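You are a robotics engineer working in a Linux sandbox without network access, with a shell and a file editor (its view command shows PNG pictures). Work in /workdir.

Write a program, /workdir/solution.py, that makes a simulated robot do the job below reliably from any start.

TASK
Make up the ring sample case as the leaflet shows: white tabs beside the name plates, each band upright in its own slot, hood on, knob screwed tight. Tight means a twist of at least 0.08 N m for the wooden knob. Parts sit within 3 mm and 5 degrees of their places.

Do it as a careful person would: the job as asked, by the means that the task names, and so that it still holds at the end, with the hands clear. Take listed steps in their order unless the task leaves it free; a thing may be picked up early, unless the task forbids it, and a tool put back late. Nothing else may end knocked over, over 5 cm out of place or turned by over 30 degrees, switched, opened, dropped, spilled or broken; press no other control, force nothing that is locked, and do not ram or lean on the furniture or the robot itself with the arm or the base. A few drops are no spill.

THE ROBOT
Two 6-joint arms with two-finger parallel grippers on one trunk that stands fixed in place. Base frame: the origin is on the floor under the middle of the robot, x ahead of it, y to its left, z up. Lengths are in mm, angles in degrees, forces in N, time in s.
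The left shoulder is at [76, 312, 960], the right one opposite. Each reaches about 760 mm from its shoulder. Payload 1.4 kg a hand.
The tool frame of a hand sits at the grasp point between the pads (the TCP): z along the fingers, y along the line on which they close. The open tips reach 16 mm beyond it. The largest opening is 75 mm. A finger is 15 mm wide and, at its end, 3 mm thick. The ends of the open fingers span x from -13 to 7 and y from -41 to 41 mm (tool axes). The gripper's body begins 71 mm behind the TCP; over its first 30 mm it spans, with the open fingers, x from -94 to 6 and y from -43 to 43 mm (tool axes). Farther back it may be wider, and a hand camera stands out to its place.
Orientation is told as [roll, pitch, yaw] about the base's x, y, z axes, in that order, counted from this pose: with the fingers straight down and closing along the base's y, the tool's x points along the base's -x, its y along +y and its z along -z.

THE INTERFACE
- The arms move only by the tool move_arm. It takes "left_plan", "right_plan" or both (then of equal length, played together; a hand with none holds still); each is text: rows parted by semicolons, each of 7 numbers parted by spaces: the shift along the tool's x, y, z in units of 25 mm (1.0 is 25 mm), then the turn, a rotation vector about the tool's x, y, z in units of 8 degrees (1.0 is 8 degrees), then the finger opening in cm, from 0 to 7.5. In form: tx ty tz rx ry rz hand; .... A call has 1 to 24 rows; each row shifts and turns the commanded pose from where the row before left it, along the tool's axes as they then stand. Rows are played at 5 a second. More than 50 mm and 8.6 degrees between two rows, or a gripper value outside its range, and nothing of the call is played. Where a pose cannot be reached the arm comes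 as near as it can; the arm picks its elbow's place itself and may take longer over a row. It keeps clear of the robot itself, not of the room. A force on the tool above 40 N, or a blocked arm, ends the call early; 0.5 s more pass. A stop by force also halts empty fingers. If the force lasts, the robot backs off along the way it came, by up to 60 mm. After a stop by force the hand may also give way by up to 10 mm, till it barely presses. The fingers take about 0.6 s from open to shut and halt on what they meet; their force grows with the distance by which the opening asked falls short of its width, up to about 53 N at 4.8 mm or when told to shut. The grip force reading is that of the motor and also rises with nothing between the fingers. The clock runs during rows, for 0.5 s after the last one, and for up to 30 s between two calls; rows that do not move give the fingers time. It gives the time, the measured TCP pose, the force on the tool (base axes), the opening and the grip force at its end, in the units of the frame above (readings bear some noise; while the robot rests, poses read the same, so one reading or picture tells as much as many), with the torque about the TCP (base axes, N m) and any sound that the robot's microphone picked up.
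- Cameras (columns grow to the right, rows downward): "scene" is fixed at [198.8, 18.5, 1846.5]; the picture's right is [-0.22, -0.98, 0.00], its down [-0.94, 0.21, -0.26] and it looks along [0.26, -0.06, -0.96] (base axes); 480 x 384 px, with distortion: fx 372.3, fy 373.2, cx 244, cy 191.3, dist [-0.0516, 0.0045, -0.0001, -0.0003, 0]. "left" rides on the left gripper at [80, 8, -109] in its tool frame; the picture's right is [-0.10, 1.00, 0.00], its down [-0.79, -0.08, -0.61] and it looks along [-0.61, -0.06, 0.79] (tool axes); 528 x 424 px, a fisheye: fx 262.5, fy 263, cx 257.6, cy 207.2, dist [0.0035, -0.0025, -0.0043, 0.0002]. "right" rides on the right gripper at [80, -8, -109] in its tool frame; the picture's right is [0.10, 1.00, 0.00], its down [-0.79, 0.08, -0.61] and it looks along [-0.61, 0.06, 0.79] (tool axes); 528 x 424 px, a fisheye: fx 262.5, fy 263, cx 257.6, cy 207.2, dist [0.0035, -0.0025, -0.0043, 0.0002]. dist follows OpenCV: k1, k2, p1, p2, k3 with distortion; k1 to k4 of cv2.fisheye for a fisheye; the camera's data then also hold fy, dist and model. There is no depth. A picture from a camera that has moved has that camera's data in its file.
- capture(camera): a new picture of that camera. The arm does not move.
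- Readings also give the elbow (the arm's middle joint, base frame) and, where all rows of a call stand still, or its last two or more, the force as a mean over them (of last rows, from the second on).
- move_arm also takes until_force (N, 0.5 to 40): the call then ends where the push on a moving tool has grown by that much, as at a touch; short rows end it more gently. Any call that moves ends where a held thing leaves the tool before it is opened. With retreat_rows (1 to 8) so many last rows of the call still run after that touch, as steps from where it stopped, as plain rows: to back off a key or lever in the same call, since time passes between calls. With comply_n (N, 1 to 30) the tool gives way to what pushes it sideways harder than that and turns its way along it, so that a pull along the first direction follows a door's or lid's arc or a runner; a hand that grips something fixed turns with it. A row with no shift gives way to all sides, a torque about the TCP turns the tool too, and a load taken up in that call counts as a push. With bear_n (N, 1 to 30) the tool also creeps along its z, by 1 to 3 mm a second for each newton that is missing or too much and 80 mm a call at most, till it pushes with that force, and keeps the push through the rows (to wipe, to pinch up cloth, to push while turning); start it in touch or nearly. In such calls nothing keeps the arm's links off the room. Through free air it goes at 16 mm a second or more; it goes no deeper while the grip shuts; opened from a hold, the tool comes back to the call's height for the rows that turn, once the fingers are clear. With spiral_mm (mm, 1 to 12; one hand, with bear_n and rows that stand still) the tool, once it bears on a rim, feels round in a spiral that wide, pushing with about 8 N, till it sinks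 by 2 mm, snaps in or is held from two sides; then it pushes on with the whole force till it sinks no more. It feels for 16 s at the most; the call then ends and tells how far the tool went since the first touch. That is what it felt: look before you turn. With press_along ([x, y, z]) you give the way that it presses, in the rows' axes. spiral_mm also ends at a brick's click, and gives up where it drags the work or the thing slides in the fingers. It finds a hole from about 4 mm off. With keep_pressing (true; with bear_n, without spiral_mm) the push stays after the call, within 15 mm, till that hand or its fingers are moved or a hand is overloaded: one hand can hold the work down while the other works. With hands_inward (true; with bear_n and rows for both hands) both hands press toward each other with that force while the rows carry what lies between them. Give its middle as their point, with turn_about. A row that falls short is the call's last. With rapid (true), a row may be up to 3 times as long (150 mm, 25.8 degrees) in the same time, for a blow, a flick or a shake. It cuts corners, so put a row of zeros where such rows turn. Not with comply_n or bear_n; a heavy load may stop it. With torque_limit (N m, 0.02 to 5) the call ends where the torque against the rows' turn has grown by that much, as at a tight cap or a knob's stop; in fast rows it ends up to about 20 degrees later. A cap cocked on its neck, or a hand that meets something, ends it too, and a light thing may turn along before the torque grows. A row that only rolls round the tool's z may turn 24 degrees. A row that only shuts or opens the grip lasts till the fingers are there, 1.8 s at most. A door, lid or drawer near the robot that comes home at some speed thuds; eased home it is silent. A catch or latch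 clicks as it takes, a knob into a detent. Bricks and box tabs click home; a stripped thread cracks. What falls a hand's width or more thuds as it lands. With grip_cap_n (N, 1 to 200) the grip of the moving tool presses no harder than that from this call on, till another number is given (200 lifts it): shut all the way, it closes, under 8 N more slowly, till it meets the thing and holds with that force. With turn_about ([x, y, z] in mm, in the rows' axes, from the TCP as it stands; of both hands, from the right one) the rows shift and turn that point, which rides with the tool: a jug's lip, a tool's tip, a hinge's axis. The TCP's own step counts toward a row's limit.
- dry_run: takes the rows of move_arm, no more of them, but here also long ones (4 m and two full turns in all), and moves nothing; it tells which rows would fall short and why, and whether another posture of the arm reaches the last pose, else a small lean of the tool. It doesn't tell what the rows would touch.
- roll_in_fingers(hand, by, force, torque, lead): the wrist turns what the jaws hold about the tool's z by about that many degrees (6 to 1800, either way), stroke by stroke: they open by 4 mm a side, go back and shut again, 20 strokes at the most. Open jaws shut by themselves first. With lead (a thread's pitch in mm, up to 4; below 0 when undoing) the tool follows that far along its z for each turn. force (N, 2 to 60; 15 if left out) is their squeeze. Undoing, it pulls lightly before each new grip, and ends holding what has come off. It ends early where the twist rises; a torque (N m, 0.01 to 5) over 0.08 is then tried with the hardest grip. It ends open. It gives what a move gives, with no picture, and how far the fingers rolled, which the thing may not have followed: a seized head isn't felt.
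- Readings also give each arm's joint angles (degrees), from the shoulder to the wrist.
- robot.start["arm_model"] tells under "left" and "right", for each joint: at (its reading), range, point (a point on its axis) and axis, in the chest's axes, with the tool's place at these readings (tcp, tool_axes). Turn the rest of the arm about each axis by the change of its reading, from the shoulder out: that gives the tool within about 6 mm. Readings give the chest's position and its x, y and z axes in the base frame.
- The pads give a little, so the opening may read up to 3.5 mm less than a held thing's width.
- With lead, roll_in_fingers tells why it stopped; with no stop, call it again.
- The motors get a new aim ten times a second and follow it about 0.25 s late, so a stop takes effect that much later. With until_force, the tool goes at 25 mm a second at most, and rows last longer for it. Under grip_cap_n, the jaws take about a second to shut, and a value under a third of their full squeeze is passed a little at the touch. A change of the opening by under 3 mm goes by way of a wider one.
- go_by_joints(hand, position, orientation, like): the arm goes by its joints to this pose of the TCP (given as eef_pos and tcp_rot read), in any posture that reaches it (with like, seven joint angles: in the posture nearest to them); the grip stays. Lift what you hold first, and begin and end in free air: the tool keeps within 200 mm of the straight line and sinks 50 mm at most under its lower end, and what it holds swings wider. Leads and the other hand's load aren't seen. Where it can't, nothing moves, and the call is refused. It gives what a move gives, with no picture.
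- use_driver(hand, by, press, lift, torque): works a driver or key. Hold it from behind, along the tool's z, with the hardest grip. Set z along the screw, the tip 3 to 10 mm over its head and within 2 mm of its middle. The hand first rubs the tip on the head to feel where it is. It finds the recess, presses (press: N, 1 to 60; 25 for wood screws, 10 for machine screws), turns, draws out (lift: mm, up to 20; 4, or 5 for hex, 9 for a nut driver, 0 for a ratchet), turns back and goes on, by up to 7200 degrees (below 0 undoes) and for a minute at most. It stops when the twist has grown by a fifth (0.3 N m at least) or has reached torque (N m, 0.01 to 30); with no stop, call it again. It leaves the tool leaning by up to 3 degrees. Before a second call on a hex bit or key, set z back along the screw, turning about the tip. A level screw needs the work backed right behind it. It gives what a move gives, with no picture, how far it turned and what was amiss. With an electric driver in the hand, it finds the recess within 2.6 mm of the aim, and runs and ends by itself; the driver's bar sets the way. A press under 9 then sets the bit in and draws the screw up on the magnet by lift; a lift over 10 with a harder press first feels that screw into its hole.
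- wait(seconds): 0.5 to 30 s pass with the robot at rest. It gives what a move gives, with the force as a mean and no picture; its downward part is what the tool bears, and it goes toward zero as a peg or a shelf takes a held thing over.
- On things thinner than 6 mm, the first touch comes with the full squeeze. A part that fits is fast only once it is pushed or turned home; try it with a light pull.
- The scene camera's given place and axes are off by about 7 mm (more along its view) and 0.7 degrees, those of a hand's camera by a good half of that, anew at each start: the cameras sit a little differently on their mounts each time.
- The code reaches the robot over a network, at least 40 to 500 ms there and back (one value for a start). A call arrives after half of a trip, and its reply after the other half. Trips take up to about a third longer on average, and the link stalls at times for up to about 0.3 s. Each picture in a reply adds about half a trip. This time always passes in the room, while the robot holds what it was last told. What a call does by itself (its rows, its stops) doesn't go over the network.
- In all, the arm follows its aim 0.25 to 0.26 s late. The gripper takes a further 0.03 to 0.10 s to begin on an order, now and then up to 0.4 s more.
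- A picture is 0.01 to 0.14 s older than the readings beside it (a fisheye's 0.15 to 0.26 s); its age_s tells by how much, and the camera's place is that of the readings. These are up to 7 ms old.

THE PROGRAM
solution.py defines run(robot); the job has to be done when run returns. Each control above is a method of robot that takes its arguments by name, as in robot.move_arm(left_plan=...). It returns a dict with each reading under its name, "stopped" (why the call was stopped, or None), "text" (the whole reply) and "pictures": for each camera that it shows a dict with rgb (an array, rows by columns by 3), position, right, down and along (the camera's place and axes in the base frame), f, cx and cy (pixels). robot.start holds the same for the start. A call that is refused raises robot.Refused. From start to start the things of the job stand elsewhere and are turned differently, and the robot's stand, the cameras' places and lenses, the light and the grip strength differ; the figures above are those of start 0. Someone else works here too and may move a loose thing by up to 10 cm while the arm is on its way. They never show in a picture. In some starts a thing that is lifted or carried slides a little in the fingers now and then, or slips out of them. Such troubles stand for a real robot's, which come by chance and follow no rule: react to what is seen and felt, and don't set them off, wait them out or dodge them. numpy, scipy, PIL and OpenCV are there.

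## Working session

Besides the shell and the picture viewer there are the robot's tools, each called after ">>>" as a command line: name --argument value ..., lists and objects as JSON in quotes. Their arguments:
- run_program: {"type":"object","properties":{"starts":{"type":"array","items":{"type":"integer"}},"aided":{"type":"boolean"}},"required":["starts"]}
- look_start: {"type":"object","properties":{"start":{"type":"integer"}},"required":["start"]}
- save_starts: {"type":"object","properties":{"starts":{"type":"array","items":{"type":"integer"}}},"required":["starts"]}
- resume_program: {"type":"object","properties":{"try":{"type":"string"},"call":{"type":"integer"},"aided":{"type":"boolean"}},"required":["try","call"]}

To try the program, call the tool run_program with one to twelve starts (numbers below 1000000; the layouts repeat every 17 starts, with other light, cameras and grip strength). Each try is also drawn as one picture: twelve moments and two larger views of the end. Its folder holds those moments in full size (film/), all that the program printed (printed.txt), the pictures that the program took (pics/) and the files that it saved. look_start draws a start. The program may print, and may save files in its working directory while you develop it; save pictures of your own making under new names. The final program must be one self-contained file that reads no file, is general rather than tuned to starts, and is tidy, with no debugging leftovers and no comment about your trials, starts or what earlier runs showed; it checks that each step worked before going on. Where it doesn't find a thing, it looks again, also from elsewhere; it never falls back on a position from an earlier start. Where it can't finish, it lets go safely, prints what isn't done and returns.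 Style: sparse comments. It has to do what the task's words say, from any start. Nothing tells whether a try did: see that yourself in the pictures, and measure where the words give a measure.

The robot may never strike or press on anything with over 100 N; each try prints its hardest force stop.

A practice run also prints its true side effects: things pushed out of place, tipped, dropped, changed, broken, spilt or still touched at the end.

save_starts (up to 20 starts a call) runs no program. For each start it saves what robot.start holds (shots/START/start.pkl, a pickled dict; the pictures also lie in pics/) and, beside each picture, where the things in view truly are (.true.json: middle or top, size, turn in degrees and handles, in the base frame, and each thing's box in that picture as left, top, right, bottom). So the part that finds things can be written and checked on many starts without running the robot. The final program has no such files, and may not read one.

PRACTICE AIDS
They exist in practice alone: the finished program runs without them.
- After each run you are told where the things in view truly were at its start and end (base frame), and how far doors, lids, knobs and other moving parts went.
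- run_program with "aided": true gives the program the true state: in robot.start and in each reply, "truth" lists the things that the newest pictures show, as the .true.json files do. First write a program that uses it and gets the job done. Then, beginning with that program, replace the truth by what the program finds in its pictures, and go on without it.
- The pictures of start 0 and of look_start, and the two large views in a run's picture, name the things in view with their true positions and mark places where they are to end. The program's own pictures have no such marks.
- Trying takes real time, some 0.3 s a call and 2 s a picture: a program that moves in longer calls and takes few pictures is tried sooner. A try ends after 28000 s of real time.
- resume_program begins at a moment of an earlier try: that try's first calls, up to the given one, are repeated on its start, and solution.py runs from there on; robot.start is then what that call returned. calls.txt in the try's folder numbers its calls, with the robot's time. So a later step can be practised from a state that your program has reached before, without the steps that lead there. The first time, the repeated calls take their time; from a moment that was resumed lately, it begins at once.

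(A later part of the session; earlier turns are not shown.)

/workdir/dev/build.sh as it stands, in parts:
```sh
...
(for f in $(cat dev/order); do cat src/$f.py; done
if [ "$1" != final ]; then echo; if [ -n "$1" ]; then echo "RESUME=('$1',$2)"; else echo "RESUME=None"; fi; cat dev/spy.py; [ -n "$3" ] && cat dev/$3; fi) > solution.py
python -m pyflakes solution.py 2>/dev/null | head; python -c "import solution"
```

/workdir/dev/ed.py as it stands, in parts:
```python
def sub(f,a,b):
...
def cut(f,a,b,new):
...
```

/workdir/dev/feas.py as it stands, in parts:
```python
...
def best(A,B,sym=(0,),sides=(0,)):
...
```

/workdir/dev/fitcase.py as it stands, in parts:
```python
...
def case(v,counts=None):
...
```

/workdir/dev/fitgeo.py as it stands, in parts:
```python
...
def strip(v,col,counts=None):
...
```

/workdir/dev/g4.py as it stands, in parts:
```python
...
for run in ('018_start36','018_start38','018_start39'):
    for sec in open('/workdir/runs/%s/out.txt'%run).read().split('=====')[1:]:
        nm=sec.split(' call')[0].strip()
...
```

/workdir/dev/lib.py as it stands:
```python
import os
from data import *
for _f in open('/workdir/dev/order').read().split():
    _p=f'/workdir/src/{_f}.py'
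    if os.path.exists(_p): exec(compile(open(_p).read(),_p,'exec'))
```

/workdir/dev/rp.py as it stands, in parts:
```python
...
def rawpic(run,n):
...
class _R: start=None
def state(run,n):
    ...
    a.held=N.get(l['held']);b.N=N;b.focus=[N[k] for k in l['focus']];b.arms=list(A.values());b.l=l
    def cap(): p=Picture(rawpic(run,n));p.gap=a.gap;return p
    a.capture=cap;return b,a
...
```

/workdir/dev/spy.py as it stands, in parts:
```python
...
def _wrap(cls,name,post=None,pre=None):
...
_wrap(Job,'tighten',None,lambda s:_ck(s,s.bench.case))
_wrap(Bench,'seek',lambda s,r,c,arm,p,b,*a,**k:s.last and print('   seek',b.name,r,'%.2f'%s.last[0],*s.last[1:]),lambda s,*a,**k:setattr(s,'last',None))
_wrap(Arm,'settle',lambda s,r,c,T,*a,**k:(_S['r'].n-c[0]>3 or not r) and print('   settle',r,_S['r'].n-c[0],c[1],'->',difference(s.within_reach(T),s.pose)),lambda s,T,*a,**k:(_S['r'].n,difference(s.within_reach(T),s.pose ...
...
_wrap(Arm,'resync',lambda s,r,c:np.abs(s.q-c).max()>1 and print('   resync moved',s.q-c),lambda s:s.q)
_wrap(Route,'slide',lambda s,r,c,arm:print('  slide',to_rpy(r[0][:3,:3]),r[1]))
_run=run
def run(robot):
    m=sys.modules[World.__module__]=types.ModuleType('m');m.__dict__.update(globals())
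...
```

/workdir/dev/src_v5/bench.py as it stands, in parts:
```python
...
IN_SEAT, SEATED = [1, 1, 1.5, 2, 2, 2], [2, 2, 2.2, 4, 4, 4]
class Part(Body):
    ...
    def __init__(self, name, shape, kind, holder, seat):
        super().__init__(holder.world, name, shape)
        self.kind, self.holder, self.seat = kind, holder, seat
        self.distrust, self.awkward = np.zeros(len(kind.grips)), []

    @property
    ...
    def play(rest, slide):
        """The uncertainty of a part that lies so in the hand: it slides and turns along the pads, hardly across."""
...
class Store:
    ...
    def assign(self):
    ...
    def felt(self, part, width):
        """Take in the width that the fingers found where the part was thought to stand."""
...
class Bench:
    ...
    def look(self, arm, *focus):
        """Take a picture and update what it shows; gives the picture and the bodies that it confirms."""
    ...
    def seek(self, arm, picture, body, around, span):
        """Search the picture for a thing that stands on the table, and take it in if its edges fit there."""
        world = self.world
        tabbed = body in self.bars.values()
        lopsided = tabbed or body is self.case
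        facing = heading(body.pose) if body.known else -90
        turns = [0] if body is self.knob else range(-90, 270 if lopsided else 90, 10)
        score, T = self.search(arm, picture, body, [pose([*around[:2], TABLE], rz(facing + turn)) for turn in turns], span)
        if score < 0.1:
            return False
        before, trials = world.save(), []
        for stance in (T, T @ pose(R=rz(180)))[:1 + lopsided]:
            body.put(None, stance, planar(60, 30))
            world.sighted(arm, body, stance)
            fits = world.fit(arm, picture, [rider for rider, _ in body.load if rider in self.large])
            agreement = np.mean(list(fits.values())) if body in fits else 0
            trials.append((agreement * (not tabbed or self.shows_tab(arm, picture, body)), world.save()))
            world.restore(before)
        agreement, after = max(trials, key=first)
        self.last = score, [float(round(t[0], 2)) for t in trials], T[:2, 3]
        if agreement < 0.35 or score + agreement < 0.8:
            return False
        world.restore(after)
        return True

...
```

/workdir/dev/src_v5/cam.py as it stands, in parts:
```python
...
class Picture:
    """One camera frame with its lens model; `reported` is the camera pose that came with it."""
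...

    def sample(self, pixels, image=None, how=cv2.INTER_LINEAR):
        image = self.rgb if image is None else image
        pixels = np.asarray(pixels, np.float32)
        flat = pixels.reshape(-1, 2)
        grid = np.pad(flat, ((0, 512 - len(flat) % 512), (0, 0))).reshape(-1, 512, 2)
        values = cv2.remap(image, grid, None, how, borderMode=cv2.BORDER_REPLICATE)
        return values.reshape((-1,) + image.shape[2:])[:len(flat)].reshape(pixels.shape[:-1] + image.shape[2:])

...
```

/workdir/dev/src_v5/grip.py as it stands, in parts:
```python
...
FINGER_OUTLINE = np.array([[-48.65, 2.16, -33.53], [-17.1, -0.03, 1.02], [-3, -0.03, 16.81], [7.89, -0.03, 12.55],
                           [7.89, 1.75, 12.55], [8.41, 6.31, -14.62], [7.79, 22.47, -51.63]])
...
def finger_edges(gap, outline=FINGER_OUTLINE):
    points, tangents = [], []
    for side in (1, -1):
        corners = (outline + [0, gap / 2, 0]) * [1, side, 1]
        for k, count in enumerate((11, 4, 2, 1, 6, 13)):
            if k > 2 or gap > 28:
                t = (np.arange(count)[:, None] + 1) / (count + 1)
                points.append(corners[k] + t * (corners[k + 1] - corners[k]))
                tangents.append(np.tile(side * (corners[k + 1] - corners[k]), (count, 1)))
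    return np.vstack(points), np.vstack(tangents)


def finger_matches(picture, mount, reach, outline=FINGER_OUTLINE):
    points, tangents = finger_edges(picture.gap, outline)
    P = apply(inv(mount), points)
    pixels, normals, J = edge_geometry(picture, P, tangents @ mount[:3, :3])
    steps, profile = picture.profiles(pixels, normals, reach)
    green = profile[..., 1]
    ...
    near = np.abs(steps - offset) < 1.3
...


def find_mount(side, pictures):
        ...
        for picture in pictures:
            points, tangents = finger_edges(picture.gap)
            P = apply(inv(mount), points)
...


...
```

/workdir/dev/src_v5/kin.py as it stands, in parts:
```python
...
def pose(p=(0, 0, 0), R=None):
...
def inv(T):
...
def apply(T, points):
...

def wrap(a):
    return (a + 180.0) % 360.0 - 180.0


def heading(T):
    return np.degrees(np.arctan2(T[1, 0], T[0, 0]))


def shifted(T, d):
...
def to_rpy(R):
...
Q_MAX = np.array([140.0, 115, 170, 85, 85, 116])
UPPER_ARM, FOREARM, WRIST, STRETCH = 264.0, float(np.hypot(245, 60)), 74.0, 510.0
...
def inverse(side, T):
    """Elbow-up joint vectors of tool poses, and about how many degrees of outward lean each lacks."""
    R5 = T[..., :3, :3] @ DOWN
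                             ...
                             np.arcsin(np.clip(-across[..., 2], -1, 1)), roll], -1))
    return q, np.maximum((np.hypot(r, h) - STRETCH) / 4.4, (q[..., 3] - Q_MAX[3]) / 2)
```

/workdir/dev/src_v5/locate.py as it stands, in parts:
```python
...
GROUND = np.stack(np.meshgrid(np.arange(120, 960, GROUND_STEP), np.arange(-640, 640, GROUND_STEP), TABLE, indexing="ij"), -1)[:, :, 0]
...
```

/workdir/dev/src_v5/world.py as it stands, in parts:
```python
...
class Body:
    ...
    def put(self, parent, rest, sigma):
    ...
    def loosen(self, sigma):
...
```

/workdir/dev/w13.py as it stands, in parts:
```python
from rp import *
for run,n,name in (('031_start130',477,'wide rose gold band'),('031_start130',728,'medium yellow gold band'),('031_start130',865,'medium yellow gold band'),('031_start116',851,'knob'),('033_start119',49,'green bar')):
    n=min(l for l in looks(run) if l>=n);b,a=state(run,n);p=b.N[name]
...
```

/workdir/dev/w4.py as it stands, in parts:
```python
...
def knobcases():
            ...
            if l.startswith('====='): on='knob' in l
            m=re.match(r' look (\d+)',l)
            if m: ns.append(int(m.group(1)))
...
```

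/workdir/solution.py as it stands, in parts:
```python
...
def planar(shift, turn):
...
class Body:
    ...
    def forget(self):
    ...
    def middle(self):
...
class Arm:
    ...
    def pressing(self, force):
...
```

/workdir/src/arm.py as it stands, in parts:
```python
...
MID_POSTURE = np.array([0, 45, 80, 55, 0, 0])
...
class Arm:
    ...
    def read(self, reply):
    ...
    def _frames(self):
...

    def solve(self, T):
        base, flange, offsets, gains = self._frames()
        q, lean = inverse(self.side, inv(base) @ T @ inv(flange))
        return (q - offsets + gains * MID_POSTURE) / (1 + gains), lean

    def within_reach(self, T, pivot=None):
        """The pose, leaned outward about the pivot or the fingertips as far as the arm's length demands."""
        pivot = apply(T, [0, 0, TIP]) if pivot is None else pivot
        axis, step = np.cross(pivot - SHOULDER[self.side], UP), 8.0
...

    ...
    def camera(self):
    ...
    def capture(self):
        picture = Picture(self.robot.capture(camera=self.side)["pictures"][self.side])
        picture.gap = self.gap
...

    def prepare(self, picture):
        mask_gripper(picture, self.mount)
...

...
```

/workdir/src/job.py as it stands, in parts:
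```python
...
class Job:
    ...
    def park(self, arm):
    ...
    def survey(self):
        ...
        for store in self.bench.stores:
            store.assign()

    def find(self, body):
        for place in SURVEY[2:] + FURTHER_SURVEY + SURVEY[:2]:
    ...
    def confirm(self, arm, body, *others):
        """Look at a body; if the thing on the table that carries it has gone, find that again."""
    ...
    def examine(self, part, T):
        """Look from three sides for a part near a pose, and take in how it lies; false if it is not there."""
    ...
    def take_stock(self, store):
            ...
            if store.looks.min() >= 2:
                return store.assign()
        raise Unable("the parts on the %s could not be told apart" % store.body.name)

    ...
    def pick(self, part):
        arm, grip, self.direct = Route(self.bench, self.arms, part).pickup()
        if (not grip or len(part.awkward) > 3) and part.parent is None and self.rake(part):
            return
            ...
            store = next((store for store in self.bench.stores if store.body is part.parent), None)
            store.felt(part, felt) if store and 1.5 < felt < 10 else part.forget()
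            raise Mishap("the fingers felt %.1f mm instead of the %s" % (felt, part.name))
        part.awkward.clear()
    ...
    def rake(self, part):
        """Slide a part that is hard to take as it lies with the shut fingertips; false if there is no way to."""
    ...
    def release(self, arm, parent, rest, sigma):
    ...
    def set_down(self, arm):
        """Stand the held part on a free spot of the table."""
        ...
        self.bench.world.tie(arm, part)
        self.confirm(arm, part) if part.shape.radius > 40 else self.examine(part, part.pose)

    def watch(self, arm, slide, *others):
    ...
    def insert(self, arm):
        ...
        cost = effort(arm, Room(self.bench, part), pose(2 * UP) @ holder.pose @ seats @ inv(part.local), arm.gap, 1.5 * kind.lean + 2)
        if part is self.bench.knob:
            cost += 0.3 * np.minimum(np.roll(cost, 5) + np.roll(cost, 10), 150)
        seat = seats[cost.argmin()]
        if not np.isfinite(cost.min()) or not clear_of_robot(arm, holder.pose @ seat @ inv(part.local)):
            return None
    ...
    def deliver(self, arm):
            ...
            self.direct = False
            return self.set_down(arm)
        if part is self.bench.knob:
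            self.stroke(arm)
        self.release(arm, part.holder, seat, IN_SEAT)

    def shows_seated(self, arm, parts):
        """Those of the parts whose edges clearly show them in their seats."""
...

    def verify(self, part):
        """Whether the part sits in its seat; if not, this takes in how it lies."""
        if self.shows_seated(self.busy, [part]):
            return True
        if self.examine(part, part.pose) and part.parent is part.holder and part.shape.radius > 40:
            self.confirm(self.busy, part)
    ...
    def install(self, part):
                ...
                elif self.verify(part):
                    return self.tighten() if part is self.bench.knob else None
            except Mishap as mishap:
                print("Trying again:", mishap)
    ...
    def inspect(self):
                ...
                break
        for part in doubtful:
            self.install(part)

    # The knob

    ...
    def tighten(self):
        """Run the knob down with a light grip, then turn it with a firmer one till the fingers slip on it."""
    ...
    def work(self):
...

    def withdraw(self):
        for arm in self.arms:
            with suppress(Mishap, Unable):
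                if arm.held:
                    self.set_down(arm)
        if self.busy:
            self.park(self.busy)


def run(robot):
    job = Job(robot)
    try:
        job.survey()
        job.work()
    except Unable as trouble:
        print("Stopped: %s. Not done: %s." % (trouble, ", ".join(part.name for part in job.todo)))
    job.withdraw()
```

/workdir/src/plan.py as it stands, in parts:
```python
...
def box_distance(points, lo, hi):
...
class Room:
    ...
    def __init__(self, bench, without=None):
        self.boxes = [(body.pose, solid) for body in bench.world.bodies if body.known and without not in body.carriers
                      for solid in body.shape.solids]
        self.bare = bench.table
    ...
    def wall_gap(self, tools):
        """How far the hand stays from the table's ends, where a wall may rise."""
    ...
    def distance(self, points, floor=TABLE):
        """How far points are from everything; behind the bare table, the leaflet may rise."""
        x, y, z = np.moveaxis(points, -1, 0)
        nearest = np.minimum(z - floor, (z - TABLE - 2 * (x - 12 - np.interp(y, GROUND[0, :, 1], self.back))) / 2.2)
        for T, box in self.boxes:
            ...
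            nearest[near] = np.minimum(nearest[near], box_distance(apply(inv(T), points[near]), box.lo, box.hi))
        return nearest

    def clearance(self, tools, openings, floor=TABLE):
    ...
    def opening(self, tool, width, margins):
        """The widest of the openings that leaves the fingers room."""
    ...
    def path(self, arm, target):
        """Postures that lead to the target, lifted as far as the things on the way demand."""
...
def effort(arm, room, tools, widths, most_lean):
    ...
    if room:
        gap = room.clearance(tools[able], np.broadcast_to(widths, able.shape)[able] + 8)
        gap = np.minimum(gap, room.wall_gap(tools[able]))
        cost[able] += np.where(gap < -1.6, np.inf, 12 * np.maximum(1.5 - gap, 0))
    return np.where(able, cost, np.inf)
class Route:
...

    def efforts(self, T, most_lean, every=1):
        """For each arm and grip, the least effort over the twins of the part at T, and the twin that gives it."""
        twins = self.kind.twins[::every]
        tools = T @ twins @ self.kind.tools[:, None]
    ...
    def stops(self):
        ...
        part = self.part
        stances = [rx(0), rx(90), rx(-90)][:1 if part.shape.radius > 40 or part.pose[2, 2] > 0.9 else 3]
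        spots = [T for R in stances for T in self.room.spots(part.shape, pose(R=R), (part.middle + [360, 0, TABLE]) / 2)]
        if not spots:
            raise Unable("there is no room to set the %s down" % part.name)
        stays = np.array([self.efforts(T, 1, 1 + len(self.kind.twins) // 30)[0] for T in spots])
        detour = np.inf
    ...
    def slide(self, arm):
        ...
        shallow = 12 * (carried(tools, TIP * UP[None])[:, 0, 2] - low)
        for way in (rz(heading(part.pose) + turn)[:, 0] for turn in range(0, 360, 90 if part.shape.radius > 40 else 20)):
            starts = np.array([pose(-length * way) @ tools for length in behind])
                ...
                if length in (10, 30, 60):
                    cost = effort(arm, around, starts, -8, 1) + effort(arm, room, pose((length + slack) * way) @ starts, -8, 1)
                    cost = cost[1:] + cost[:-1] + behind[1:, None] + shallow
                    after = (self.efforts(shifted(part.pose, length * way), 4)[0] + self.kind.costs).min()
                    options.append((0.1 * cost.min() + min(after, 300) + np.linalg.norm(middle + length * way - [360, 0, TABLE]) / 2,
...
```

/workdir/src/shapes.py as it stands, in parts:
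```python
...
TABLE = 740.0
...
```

```bash
cd /workdir/dev; python - <<'E'
from ed import *
sub('src/kin.py',"    return q, np.maximum((np.hypot(r, h) - STRETCH) / 4.4, (q[..., 3] - Q_MAX[3]) / 2)","    return q, np.hypot(r, h) - STRETCH")
sub('src/kin.py',"Elbow-up joint vectors of tool poses, and about how many degrees of outward lean each lacks.","Elbow-up joint vectors of tool poses, and by how many mm the arm is too short for each.")
cut('src/arm.py',"    def solve(self, T):","    def within_reach",'''    def solve(self, T):
        """Joint vectors of tool poses, and about how many degrees of outward lean each lacks."""
        base, flange, offsets, gains = self._frames()
        q, short = inverse(self.side, inv(base) @ T @ inv(flange))
        q = (q - offsets + gains * MID_POSTURE) / (1 + gains)
        return q, np.maximum(short / 4.4, (q[..., 3] - Q_MAX[3]) / 2)

''')
sub('src/plan.py','''        self.boxes = [(body.pose, solid) for body in bench.world.bodies if body.known and without not in body.carriers
                      for solid in body.shape.solids]''','''        self.boxes = [(inv(body.pose), solid, np.percentile(apply(body.pose, solid.vertices), [0, 100], axis=0) + [[-50], [50]])
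                      for body in bench.world.bodies if body.known and without not in body.carriers for solid in body.shape.solids]''')
cut('src/plan.py',"        x, y, z = np.moveaxis(points, -1, 0)\n        nearest","        return nearest",'''        x, y, z = np.moveaxis(points, -1, 0).copy()
        nearest = np.minimum(z - floor, (z - TABLE - 2 * (x - 12 - np.interp(y, GROUND[0, :, 1], self.back))) / 2.2)
        for T, box, (lo, hi) in self.boxes:
            near = (x > lo[0]) & (x < hi[0]) & (y > lo[1]) & (y < hi[1]) & (z < hi[2])
            if near.any():
                nearest[near] = np.minimum(nearest[near], box_distance(apply(T, points[near]), box.lo, box.hi))
''')
sub('src/plan.py','''        gap = room.clearance(tools[able], np.broadcast_to(widths, able.shape)[able] + 8)
        gap = np.minimum(gap, room.wall_gap(tools[able]))
''','''        tools, widths = tools[able], np.broadcast_to(widths, able.shape)[able]
        gap = np.min([room.wall_gap(tools), room.clearance(tools, widths + 8 * (widths > 0)), room.clearance(tools, widths) + 1], 0)
''')
sub('src/plan.py',"starts, -8, 1)","starts, 0, 1)")
sub('src/plan.py',"self.efforts(shifted(part.pose, length * way), 4)","self.efforts(shifted(part.pose, length * way), 4, coarse=True)")
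sub('src/plan.py',"self.efforts(T, 1, 1 + len(self.kind.twins) // 30)","self.efforts(T, 1, coarse=True)")
sub('src/plan.py',"def efforts(self, T, most_lean, every=1):","def efforts(self, T, most_lean, coarse=False):")
sub('src/plan.py',"twins = self.kind.twins[::every]","twins = self.kind.twins[::1 + coarse * (len(self.kind.twins) // 30)]")
E
sh build.sh final; sed -i "s/('033_start119',49/('033_start119',44/" w13.py; OMP_NUM_THREADS=1 python w13.py
```

```text
wide rose gold band in case [-46.3   5.2  30.4] 0 s
  pick left True 8.0 [  0.   12.  -16.1] 4.687113793624555 -1.0205826457246645 (array([-22.7,  65.1,  40.1,  85. ,  -3.3,   9.9]), np.float64(0.00012608309184969357))
  slide [ 0.  0. 64.] [ 13.5 -29.   -8.8] [-16.   34.4   0. ] 18 s
medium yellow gold band in case [-56.8  11.7  22.8] 7 s
  pick left False 21 [  0.  -53.  -86.8] -32.55920107159436 -1.1841562779731873 (array([ -8.8,  37.6, 102.3,  27.2, -52.3, -66. ]), np.float64(-28.877561587612966))
  slide [ 0.   0.  65.4] [-0.  -0.  -0.8] [ 0.8 13.  -0. ] 1 s
medium yellow gold band in case [-56.9  12.9  22.7] 7 s
  pick left False 21 [  0.   -3.  -31.9] -10.404674656679859 -1.2575673392878683 (array([-23.4,  54.4,  61.9,  65.6,  -1.9,  -5. ]), np.float64(-8.652818728562437))
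  slide [  0.    0.  -74.6] [-0.   0.  -0.8] [ 2.3 12.8 -0. ] 1 s
knob in case [ 49.5 156.8  12. ] 27 s
  pick right False 26 [  0.   35.  -64.1] -21.19024042627667 -1.2160158581801852 (array([  2.4,  42.2, 105. ,  49.9,  32.1, -64.5]), np.float64(-17.57374538910728))
  slide [  0.    0.  -24.9] [ 11.   23.5 -10.5] [-28.9 -61.6  -0. ] 52 s
green bar in case [-318.9  305.1   10. ] 2 s
  slide [ 60.    0.  -88.2] [-8.1 37.1  3.3] [ 14.5 -66.4  -0. ] 2 s
```

```bash
cd /workdir/dev; sh lg.sh 031_start110 '===== white gold plate' 22 170; python - <<'E'
from ed import *
sub('src/job.py',"if (not grip or len(part.awkward) > 3) and part.parent is None and self.rake(part):","if (not grip or len(part.awkward) > 1 and part.small) and part.parent is None and self.rake(part):")
sub('src/bench.py',"        self.distrust, self.awkward = np.zeros(len(kind.grips)), []\n","        self.small, self.distrust, self.awkward = shape.radius < 40, np.zeros(len(kind.grips)), []\n")
sub('src/plan.py',"90 if part.shape.radius > 40 else 20","20 if part.small else 90")
sub('src/plan.py',"[:1 if part.shape.radius > 40 or part.pose[2, 2] > 0.9 else 3]","[:3 if part.small and part.pose[2, 2] < 0.9 else 1]")
sub('src/job.py',"        self.confirm(arm, part) if part.shape.radius > 40 else self.examine(part, part.pose)\n","""        if part.small:
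            self.examine(part, part.pose)
        else:
            self.confirm(arm, part)
""")
sub('src/job.py',"and part.shape.radius > 40:","and not part.small:")
sub('src/job.py',"            store.felt(part, felt) if store and 1.5 < felt < 10 else part.forget()\n","""            if store and 1.5 < felt < 10:
                store.felt(part, felt)
            else:
                part.forget()
""")
sub('src/job.py',"                    return self.tighten() if part is self.bench.knob else None\n","""                    if part is self.bench.knob:
                        self.tighten()
                    return
""")
sub('src/job.py',"                return store.assign()\n","                store.assign()\n                return\n")
sub('src/job.py',"            return self.set_down(arm)\n","            self.set_down(arm)\n            return\n")
cut('src/job.py',"    def withdraw(self):",None,'''    def withdraw(self):
        """Leave nothing in the fingers, and take the hands clear."""
        for arm in 2 * self.arms:
            with suppress(Mishap, Unable):
                if arm.held:
                    self.set_down(arm)
        for arm in self.arms:
            with suppress(Mishap):
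                if arm.held:
                    arm.play([arm.aim] * 24, **arm.pressing(2))
                    self.release(arm, None, arm.held.pose, planar(5, 5))
        if self.busy:
            self.park(self.busy)


def run(robot):
    job = Job(robot)
    try:
        job.survey()
        job.work()
    except Exception as trouble:
        print("Stopped: %s. Not done: %s." % (trouble, ", ".join(part.name for part in job.todo)))
    job.withdraw()
''')
sub('src/bench.py',"        self.last = score, [float(round(t[0], 2)) for t in trials], T[:2, 3]\n","")
sub('src/bench.py',"part.shape, \n","part.shape,\n")
cut('src/kin.py',"def wrap(a):","def heading","")
sub('dev/spy.py',"""_wrap(Bench,'seek',lambda s,r,c,arm,p,b,*a,**k:s.last and print('   seek',b.name,r,'%.2f'%s.last[0],*s.last[1:]),lambda s,*a,**k:setattr(s,'last',None))""","""_wrap(Bench,'seek',lambda s,r,c,arm,p,b,*a,**k:r and print('   seek',b.name,c,'->',b.middle[:2]),lambda s,arm,p,b,*a,**k:b.known and b.middle[:2])""")
sub('dev/spy.py',"print('  slide',to_rpy(r[0][:3,:3]),r[1])","print('  slide',r[0] is not None and to_rpy(r[0][:3,:3]),r[1])")
sub('dev/spy.py',"_run=run\n","""def _tb(name):
    f=getattr(Job,name)
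    def g(s):
        try: f(s)
        except Exception: print(traceback.format_exc());raise
    setattr(Job,name,g)
_tb('survey');_tb('work')
_run=run
""")
E
sh build.sh final; grep -n "wrap(\|reported\|outline=" /workdir/solution.py
```

```text
===== white plate call 138 t 249 cpu 24
 plan right w 4 direct at [528.8 -148.6 760. ] rpy [-0. -5. 85.6] lean -5.8 room 4.7 cpu 0
 L141r wplate:0.71 L144r wplate:0.62 grip 3.4 19.7 q [21.1 63.5 53.5 60.7 5. 68.1]
 L151r wplate:0.66 gap 3.4 L154r wplate:0.72 gap 3.4 rel [-0. 0.5 10.7 -0.3 -0.6 0.1]
 settle True 8 [0.7 0.2 -0.7 -0.5 0.4 -0.1] -> [-0.2 0. 0.4 -0.7 0.6 0.1]
 enc0 [0.5 -0.4 9.6 -0.4 -0.8 -0.1]
 enc1 [-0.4 0.5 1.3 0.1 0.1 -0.1]
 enc1 [-0.4 0.8 0.6 0.2 0.1 -0. ]
 L165r gap 3.4 rel [-0.1 0.1 1.2 -0. -0.1 0. ]
 L169r wplate:0.61 rel [0.5 0.5 0.9 1.2 -0. 0.4]
===== yellow plate call 169 t 297 cpu 26
 plan right w 4 direct at [532.9 -100.4 760. ] rpy [-0. -15. 85.6] lean -5.5 room 4.1 cpu 0
 L172r yplate:0.68 L175r yplate:0.68 grip 3.6 19.7 q [22.7 63.5 53.5 55.8 14.7 65.8]
 L181r gap 3.6 settle True 5 [3.5 0.9 2.2 0.3 -0.7 -0. ] -> [0.6 0.3 -0.4 0.3 -0.1 -0.1]
 L188r gap 3.6 rel [-0.7 0.3 11.9 -0.1 0.1 0.1]
 settle True 7 [0.5 0.6 -1.9 0.1 0.1 -0.1] -> [0.2 -0.3 0.2 -0. 0. 0. ]
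 enc0 [0.3 0.2 9.8 -0. -0. -0. ]
 enc1 [-0.3 0.5 1.1 0. -0.1 -0.1]
 enc1 [-0.7 0.6 0.7 0. 0. -0. ]
 L198r gap 3.6 rel [0.1 0.3 0.9 0.1 -0.2 0.2]
 L202r yplate:0.48 rel [0.1 0.9 0.4 1.8 -0.6 0.4]
===== rose plate call 202 t 350 cpu 28
146:    """One camera frame with its lens model; `reported` is the camera pose that came with it."""
156:        self.reported = pose(data["position"], u @ vt)
245:def finger_edges(gap, outline=FINGER_OUTLINE):
257:def finger_matches(picture, mount, reach, outline=FINGER_OUTLINE):
```

```bash
cd /workdir/dev; n=$(grep -n "felt 6.1" ../runs/031_start110/out.txt | head -1 | cut -d: -f1); sed -n "$((n-32)),$((n+12))p" ../runs/031_start110/out.txt | grep -v "#" | sed 's/corr \[[^]]*\] //; s/ gold//; s/\(rack\|strip\|[rgb]bar\|hood\|base\|knob\):[0-9.]* *//g; s/  */ /g' | cut -c1-200
```

```text
 enc1 [-0.6 -0.4 0.4 -0. -0.1 0.1]
 look 623 l nwband:0.36 held [1.4 0. 0.5 0.1 0.2 0. ] gap 2.9
 rel [-1. 0.2 1.2 0.2 -0.9 -0. ]
 look 627 l nwband:0.40
 rel [-0.8 0.7 0.7 1.6 -0. -0.6]
 look 630 l 
 look 633 l 
 pose 2 [344.1 100.5 774.3] up [ 0. -0. 1.] clarity 0.46 SEAT
 look 636 l 
 pose 3 [343.5 100.7 774.8] up [ 0. -0. 1.] clarity 0.37 SEAT
===== inspect
 look 639 l wplate:0.20 yplate:0.57 rplate:0.71 wrband:0.57 mrband:0.56 nrband:0.58 wyband:0.50 myband:0.46 nyband:0.52 wwband:0.30 mwband:0.40 nwband:0.30
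 rel [-0.5 0.3 1.1 0.1 -0. -0.3]
 look 642 l wplate:0.38 wwband:0.29 mwband:0.33 nwband:0.18
 rel [-0.5 0.3 1.1 0.1 -0. -0.3]
 look 646 l wplate:0.37 wwband:0.42 mwband:0.33 nwband:0.43
 rel [-0.2 0.3 1.4 0.2 -0. -0.9]
===== white plate call 646 t 1244 cpu 168
 look 647 l wplate:0.38
 rel [ 0.8 0.4 0.4 1.4 -0.2 0. ]
 look 650 l 
 look 654 l 
 pose 2 [331.7 55.8 772.9] up [ 0.1 -0.1 -1. ] clarity 0.48 
 look 657 l 
 pose 3 [333.8 56.7 774. ] up [ 0. 0. -1.] clarity 0.43 
 plan left w 4 direct at [333.8 56.7 774. ] rpy [ -0. 0. -86.9] lean -21.1 room 13.0 cpu 0
 look 660 l wplate:0.10
 rel [-0.4 -2.4 8. -0. 0. 18.6]
 look 663 l wplate:0.10
 rel [-0.6 -2.3 8. -0. 0. 18.4]
 settle True 5 [-0.8 -0.9 -4.7 0.1 0.2 -0.1] -> [ 0.2 0.7 -0.2 0.5 -0.4 0. ]
 grip 5.8 18.9 q [-45.1 38.8 98.2 42.5 -4.7 -38.6]
Trying again: the fingers felt 6.1 mm instead of the white plate
 -- recover white plate call 671 t 1300 cpu 180
 look 674 l 
 pose 1 [337.7 53.2 774. ] up [0. 0. 1.] clarity 0.63 
 look 677 l 
 look 681 l 
 pose 2 [333. 55.8 774.1] up [ 0. 0. -1.] clarity 0.47 
 look 684 l 
 pose 3 [336.1 57.1 774. ] up [-0. -0.1 -1. ] clarity 0.50 
 plan right w 4 direct at [336.1 57.1 774. ] rpy [-6.3 -1.1 83.1] lean -11.8 room 11.9 cpu 0
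 look 688 r wplate:0.31
 rel [-0.4 -3.1 7.3 -6. -2.9 5.6]
 look 691 r wplate:0.39
```

```bash
cd /workdir/dev; n=$(grep -n "felt 6.1" ../runs/031_start110/out.txt | head -1 | cut -d: -f1); sed -n "$((n+13)),$((n+32))p" ../runs/031_start110/out.txt | grep -v "#" | sed 's/corr \[[^]]*\] //; s/ gold//; s/\(rack\|strip\|[rgb]bar\|hood\|base\|knob\):[0-9.]* *//g; s/  */ /g' | cut -c1-200; R=/workdir/runs/031_start110; cat mm.py; python mm.py a.png 3 0.9 crop=250,60,830,500 $R/o0639.jpg $R/o0642.jpg $R/o0647.jpg $R/o0650.jpg $R/o0654.jpg $R/o0657.jpg
```

```text
 rel [-0.7 -2.5 6.6 -4.8 -2.4 4.5]
 grip 3.6 19.2 q [56.9 52. 72.7 49.1 -3.6 27.2]
 look 697 r wplate:0.73 held [-0.6 -0. -0.9 0.3 0.2 0.2] gap 3.4
 look 700 r wplate:0.66 held [-0.2 -0. -1. 0.5 -0.1 0.3] gap 3.4
 rel [-0.6 0.2 10.9 0.3 -0.1 -0.1]
 settle True 8 [ 0.1 0.6 -1. -0.2 -0.3 0.1] -> [ 0. 0.7 -1.1 -0.2 -0.3 0. ]
 enc0 [-0.6 0. 11.1 0.3 -0.1 -0. ]
 enc1 [-2.3 0.2 5.1 0.2 0. 0. ]
 enc1 [-1.2 0.4 5. 0.1 0.3 -0.1]
 look 711 r wplate:0.42 held [-0.2 0. -1.1 0.6 -0.2 0.4] gap 3.4
 rel [-1. 0. 5.6 0.1 0.2 -0.2]
 look 715 r held [ 0.3 -0.1 -1.4 0.7 -0.8 0.5] gap 3.4
 rel [-0.5 -0.6 5. -0.7 -0.8 0. ]
 look 720 r wplate:0.63 held [ 0.6 0.1 -1.6 0.8 -1.1 0.5] gap 3.4
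 rel [ 0. -0.3 9.3 0.1 -0.4 -0.1]
 settle False 8 [-0.3 0.3 0.7 -0.4 0. 0.1] -> [-1.7 -2.2 -2.7 -0.6 -0. 0.1]
 enc0 [ 2.8 -1.1 12.7 0.2 -0.6 -0.1]
 enc1 [ 1.2 -1.1 11.5 -0.1 -0.4 -0. ]
 look 730 r wplate:0.51 held [ 1. 0. -1.7 0.8 -1.9 0.5] gap 3.4
import sys,cv2,numpy as np,os
# usage: mm.py out cols scale [crop=x0,y0,x1,y1] [rot] files
out=sys.argv[1];cols=int(sys.argv[2]);sc=float(sys.argv[3]);fs=sys.argv[4:]
crop=None;rot=False
while fs[0].startswith('crop=') or fs[0]=='rot':
    if fs[0]=='rot': rot=True
    else: crop=[int(v) for v in fs[0][5:].split(',')]
    fs=fs[1:]
ims=[]
for f in fs:
    im=cv2.imread(f)
    if crop: im=im[crop[1]:crop[3],crop[0]:crop[2]]
    if rot: im=im[::-1,::-1]
    im=cv2.resize(im,None,fx=sc,fy=sc,interpolation=cv2.INTER_CUBIC if sc>=1 else cv2.INTER_AREA)
    cv2.putText(im,os.path.basename(f)[:-4],(5,15),0,0.5,(0,255,255),1)
    ims.append(im)
H=max(i.shape[0] for i in ims);W=max(i.shape[1] for i in ims)
ims=[np.pad(i,((0,H-i.shape[0]),(0,W-i.shape[1]),(0,0))) for i in ims]
while len(ims)%cols: ims.append(ims[0]*0)
cv2.imwrite(out,np.vstack([np.hstack(ims[i:i+cols]) for i in range(0,len(ims),cols)]))
```

View /workdir/dev/a.png

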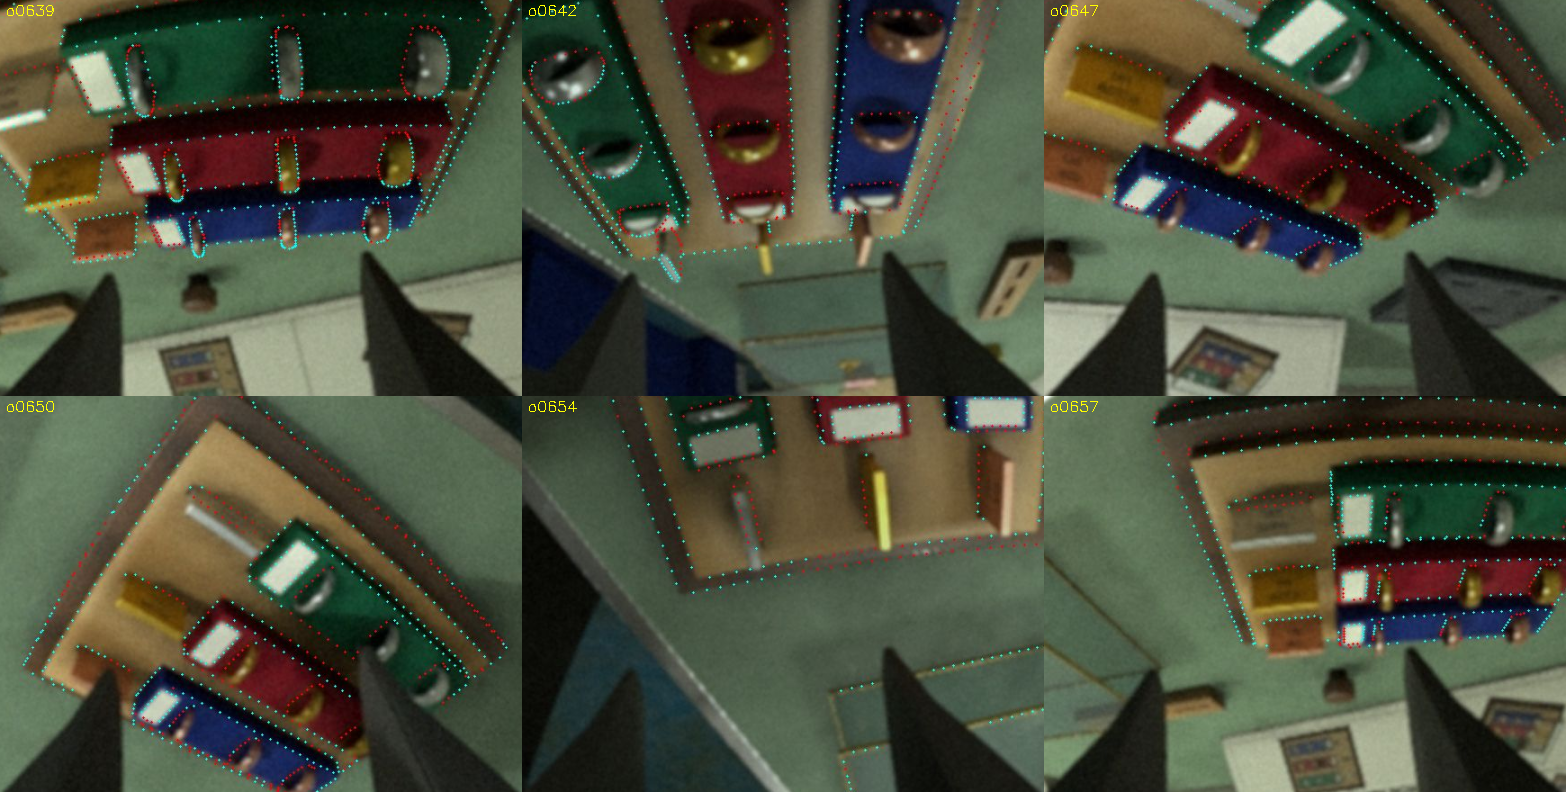

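```bash
cd /workdir/dev; cat > w14.py <<'E'
import glob,re,sys,collections
import numpy as np
A=collections.defaultdict(list);B=collections.defaultdict(list)
for d in sorted(sum([glob.glob('/workdir/runs/%s_*'%r) for r in sys.argv[1:]],[])):
    t=open(d+'/out.txt').read()
    if '===== inspect' not in t: continue
    pre,post=t.split('===== inspect');post=post.split('===== hood')[0]
    secs=post.split('===== ');best=collections.defaultdict(float)
    for k,v in re.findall(r'(\w+(?:plate|band)):([\d.]+)',secs[0]): best[k]=max(best[k],float(v))
    for k,v in best.items(): A[k].append(v)
    for s in secs[1:]:
        print(d[-12:],s.split(' call')[0],[l.split('clarity')[1].strip() for l in s.split('\n') if 'pose 3' in l],'REPLAN'*('plan ' in s))
for k,v in A.items(): print(k,np.round(np.sort(v)[:6],2),np.median(v))
E
python w14.py 028 030 031
```

```text
/028_start90 narrow yellow gold band ['0.36 SEAT'] 
/028_start90 medium white gold band [] 
/028_start90 narrow white gold band ['0.30 SEAT'] 
/028_start91 narrow rose gold band ['0.43 SEAT'] 
030_start104 narrow rose gold band ['0.46 SEAT'] 
030_start106 narrow rose gold band ['0.44 SEAT'] 
030_start107 narrow rose gold band ['0.40 SEAT'] 
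030_start107 narrow yellow gold band ['0.35 SEAT'] 
030_start107 medium white gold band ['0.41 SEAT'] 
030_start109 narrow rose gold band ['0.44 SEAT'] 
030_start109 wide yellow gold band ['0.50 SEAT'] 
030_start111 narrow yellow gold band ['0.40 SEAT'] 
030_start111 wide white gold band [] 
030_start111 medium white gold band ['0.44 SEAT'] 
030_start113 wide yellow gold band ['0.52 SEAT'] 
031_start110 white gold plate ['0.43', '0.50'] REPLAN
031_start110 wide white gold band [] 
031_start110 medium white gold band ['0.50', '0.40 SEAT'] REPLAN
031_start112 narrow rose gold band ['0.44 SEAT'] 
031_start112 narrow yellow gold band ['0.35 SEAT'] 
031_start114 narrow rose gold band ['0.44 SEAT'] 
031_start114 narrow yellow gold band ['0.36 SEAT'] 
031_start114 wide white gold band ['0.42 SEAT'] 
wplate [0.38 0.43 0.47 0.49 0.5  0.5 ] 0.575
yplate [0.42 0.44 0.46 0.48 0.5  0.54] 0.575
rplate [0.47 0.51 0.51 0.55 0.57 0.62] 0.685
wrband [0.43 0.44 0.45 0.49 0.5  0.51] 0.56
mrband [0.42 0.43 0.46 0.46 0.53 0.54] 0.605
nrband [0.26 0.27 0.3  0.31 0.33 0.37] 0.485
wyband [0.32 0.42 0.5  0.5  0.53 0.55] 0.65
myband [0.44 0.45 0.46 0.46 0.5  0.56] 0.65
nyband [0.32 0.34 0.34 0.35 0.38 0.43] 0.495
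wwband [0.38 0.4  0.42 0.43 0.43 0.44] 0.475
mwband [0.3  0.31 0.37 0.4  0.43 0.44] 0.485
nwband [0.38 0.43 0.43 0.44 0.45 0.45] 0.51
```

```bash
cd /workdir/dev; cat > w15.py <<'E'
from rp import *
import re,collections
runs=[os.path.basename(d) for r in ('030','031') for d in sorted(glob.glob('/workdir/runs/%s_*'%r))][int(sys.argv[1])::2]
for lo in (0,.6):
  P=collections.defaultdict(list);N=collections.defaultdict(list)
  for run in runs:
    t=open('/workdir/runs/%s/out.txt'%run).read()
    if '===== inspect' not in t: continue
    sec=t.split('===== inspect')[1].split('=====')[0];best=collections.defaultdict(float)
    for n in map(int,re.findall(r' look (\d+)',sec)):
        b,a=state(run,n);parts=[p for p in b.plates+b.bands]
        for p in parts: p.loosen(lo*np.array(IN_SEAT))
        seen=b.look(a,b.case,*parts)[1]
        for p in parts: best[p.name]=max(best[p.name],seen.get(p,0)*(not p.displaced))
    for k,v in best.items(): P[k.split()[0] if 'plate' not in k else 'plate'].append(v)
    ex=[int(m) for m in re.findall(r' look (\d+)[^\n]*\n   pose 3',t.split('===== inspect')[0].split('===== white gold plate')[1])][:3]
    for n in ex:
        b,a=state(run,n);parts=[p for p in b.plates+b.bands if p.parent in (b.rack,b.strip)]
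        if not parts or np.linalg.norm(a.camera[:3,3]-b.case.middle)>260: continue
        for p in parts: p.put(p.holder,p.seat,np.hypot(lo,.2)*np.array(IN_SEAT))
        seen=b.look(a,b.case,*parts)[1]
        for p in parts: N[p.name.split()[0] if 'plate' not in p.name else 'plate'].append(seen.get(p,0)*(not p.displaced))
  for k in P: print(lo,k,'present',np.sort(P[k])[:7].round(2).tolist(),'absent',len(N[k]),np.sort(N[k])[-5:].round(2).tolist())
E
export OMP_NUM_THREADS=1; python w15.py 0 > /tmp/a0 & python w15.py 1 > /tmp/a1; wait; cat /tmp/a0 /tmp/a1
```

```text
0 plate present [0.48, 0.51, 0.57, 0.59, 0.6, 0.65, 0.65] absent 9 [0, 0, 0, 0, 0]
0 wide present [0.33, 0.42, 0.43, 0.48, 0.49, 0.5, 0.5] absent 30 [0, 0, 0, 0, 0]
0 medium present [0.43, 0.44, 0.45, 0.45, 0.54, 0.54, 0.56] absent 33 [0, 0, 0, 0, 0]
0 narrow present [0.0, 0.34, 0.35, 0.37, 0.4, 0.43, 0.46] absent 34 [0, 0, 0, 0, 0]
0.6 plate present [0.48, 0.58, 0.6, 0.62, 0.66, 0.69, 0.7] absent 9 [0, 0, 0, 0, 0]
0.6 wide present [0.3, 0.43, 0.44, 0.49, 0.51, 0.52, 0.59] absent 30 [0, 0, 0, 0, 0]
0.6 medium present [0.46, 0.47, 0.5, 0.51, 0.54, 0.55, 0.62] absent 33 [0, 0, 0, 0, 0]
0.6 narrow present [0.0, 0.34, 0.4, 0.41, 0.41, 0.44, 0.47] absent 34 [0, 0, 0, 0, 0]
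0 plate present [0.39, 0.43, 0.53, 0.56, 0.56, 0.57, 0.58] absent 7 [0, 0, 0, 0, 0]
0 wide present [0.38, 0.39, 0.42, 0.44, 0.45, 0.45, 0.46] absent 39 [0, 0, 0, 0, 0]
0 medium present [0.33, 0.38, 0.4, 0.42, 0.45, 0.45, 0.46] absent 45 [0, 0, 0, 0, 0]
0 narrow present [0.0, 0.28, 0.3, 0.34, 0.39, 0.42, 0.43] absent 46 [0, 0, 0, 0, 0]
0.6 plate present [0.39, 0.43, 0.52, 0.57, 0.58, 0.59, 0.6] absent 7 [0, 0, 0, 0, 0]
0.6 wide present [0.36, 0.4, 0.42, 0.44, 0.47, 0.48, 0.49] absent 39 [0, 0, 0, 0, 0]
0.6 medium present [0.42, 0.45, 0.47, 0.47, 0.48, 0.48, 0.49] absent 45 [0, 0, 0, 0, 0]
0.6 narrow present [0.0, 0.31, 0.34, 0.4, 0.4, 0.43, 0.48] absent 46 [0, 0, 0, 0, 0]
```

```bash
cd /workdir/dev; python - <<'E'
from ed import *
cut('src/job.py',"    def shows_seated(","    def verify",'''    def shows_seated(self, arm, parts, agreement):
        """Those of the parts whose edges show them in their seats."""
        seen = self.confirm(arm, parts[0].holder, *parts)[1]
        return [part for part in parts if seen.get(part, 0) > agreement and not part.displaced]

''')
sub('src/job.py',"self.shows_seated(self.busy, [part])","self.shows_seated(self.busy, [part], 0.42)")
sub('src/job.py',"""            with suppress(Mishap):
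                seated = self.shows_seated(arm, doubtful)""","""            for part in doubtful:
                part.loosen(np.multiply(0.5, IN_SEAT))
            with suppress(Mishap):
                seated = self.shows_seated(arm, doubtful, 0.3)""")
cut('src/cam.py','    """One camera frame','    def sample(','''    """One frame of a hand's camera, with its fisheye lens and the fingers' opening."""

    def __init__(self, data, gap):
        self.rgb, self.gap = np.asarray(data["rgb"], np.float32), gap
        self.height, self.width = self.rgb.shape[:2]
        self.focal = np.array([data["f"], data["fy"]], float)
        self.centre = np.array([data["cx"], data["cy"]], float)
        self.dist = np.asarray(data["dist"], float)
        self.usable = np.zeros((self.height, self.width), np.uint8)
        self.usable[3:-3, 3:-3] = 1
        v, u = np.indices(self.usable.shape)
        self.usable[np.hypot(u - self.centre[0], v - self.centre[1]) > 1.02 * self.focal[0]] = 0

    def _radial(self, angle):
        k, a2 = self.dist, np.minimum(angle, 1.6) ** 2
        return 1 + a2 * (k[0] + a2 * (k[1] + a2 * (k[2] + a2 * k[3])))

    def project(self, P):
        """Pixels of points given in the camera's frame."""
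        P = np.asarray(P, float)
        side = np.maximum(np.hypot(P[..., 0], P[..., 1]), 1e-9)
        angle = np.arctan2(side, P[..., 2])
        return P[..., :2] * (angle * self._radial(angle) / side)[..., None] * self.focal + self.centre

    def rays(self, pixels):
        xy = (np.asarray(pixels, float) - self.centre) / self.focal
        angle = seen = np.maximum(np.linalg.norm(xy, axis=-1), 1e-9)
        for _ in range(5):
            angle = seen / self._radial(angle)
        return np.concatenate([xy * (np.sin(angle) / seen)[..., None], np.cos(angle)[..., None]], -1)

''')
cut('src/arm.py',"        picture = Picture(self.robot.capture","    def prepare",'''        return Picture(self.robot.capture(camera=self.side)["pictures"][self.side], self.gap)

''')
sub('src/grip.py',"def finger_edges(gap, outline=FINGER_OUTLINE):","def finger_edges(gap):")
sub('src/grip.py',"corners = (outline + [0, gap / 2, 0])","outline = (FINGER_OUTLINE + [0, gap / 2, 0])")
sub('src/grip.py',"corners[k","outline[k")
sub('src/grip.py',"reach, outline=FINGER_OUTLINE):","reach):")
sub('src/grip.py',"finger_edges(picture.gap, outline)","finger_edges(picture.gap)")
sub('dev/rp.py',"def cap(): p=Picture(rawpic(run,n));p.gap=a.gap;return p","def cap(): return Picture(rawpic(run,n),a.gap)")
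E
sh build.sh
```

```text
(no output)
```

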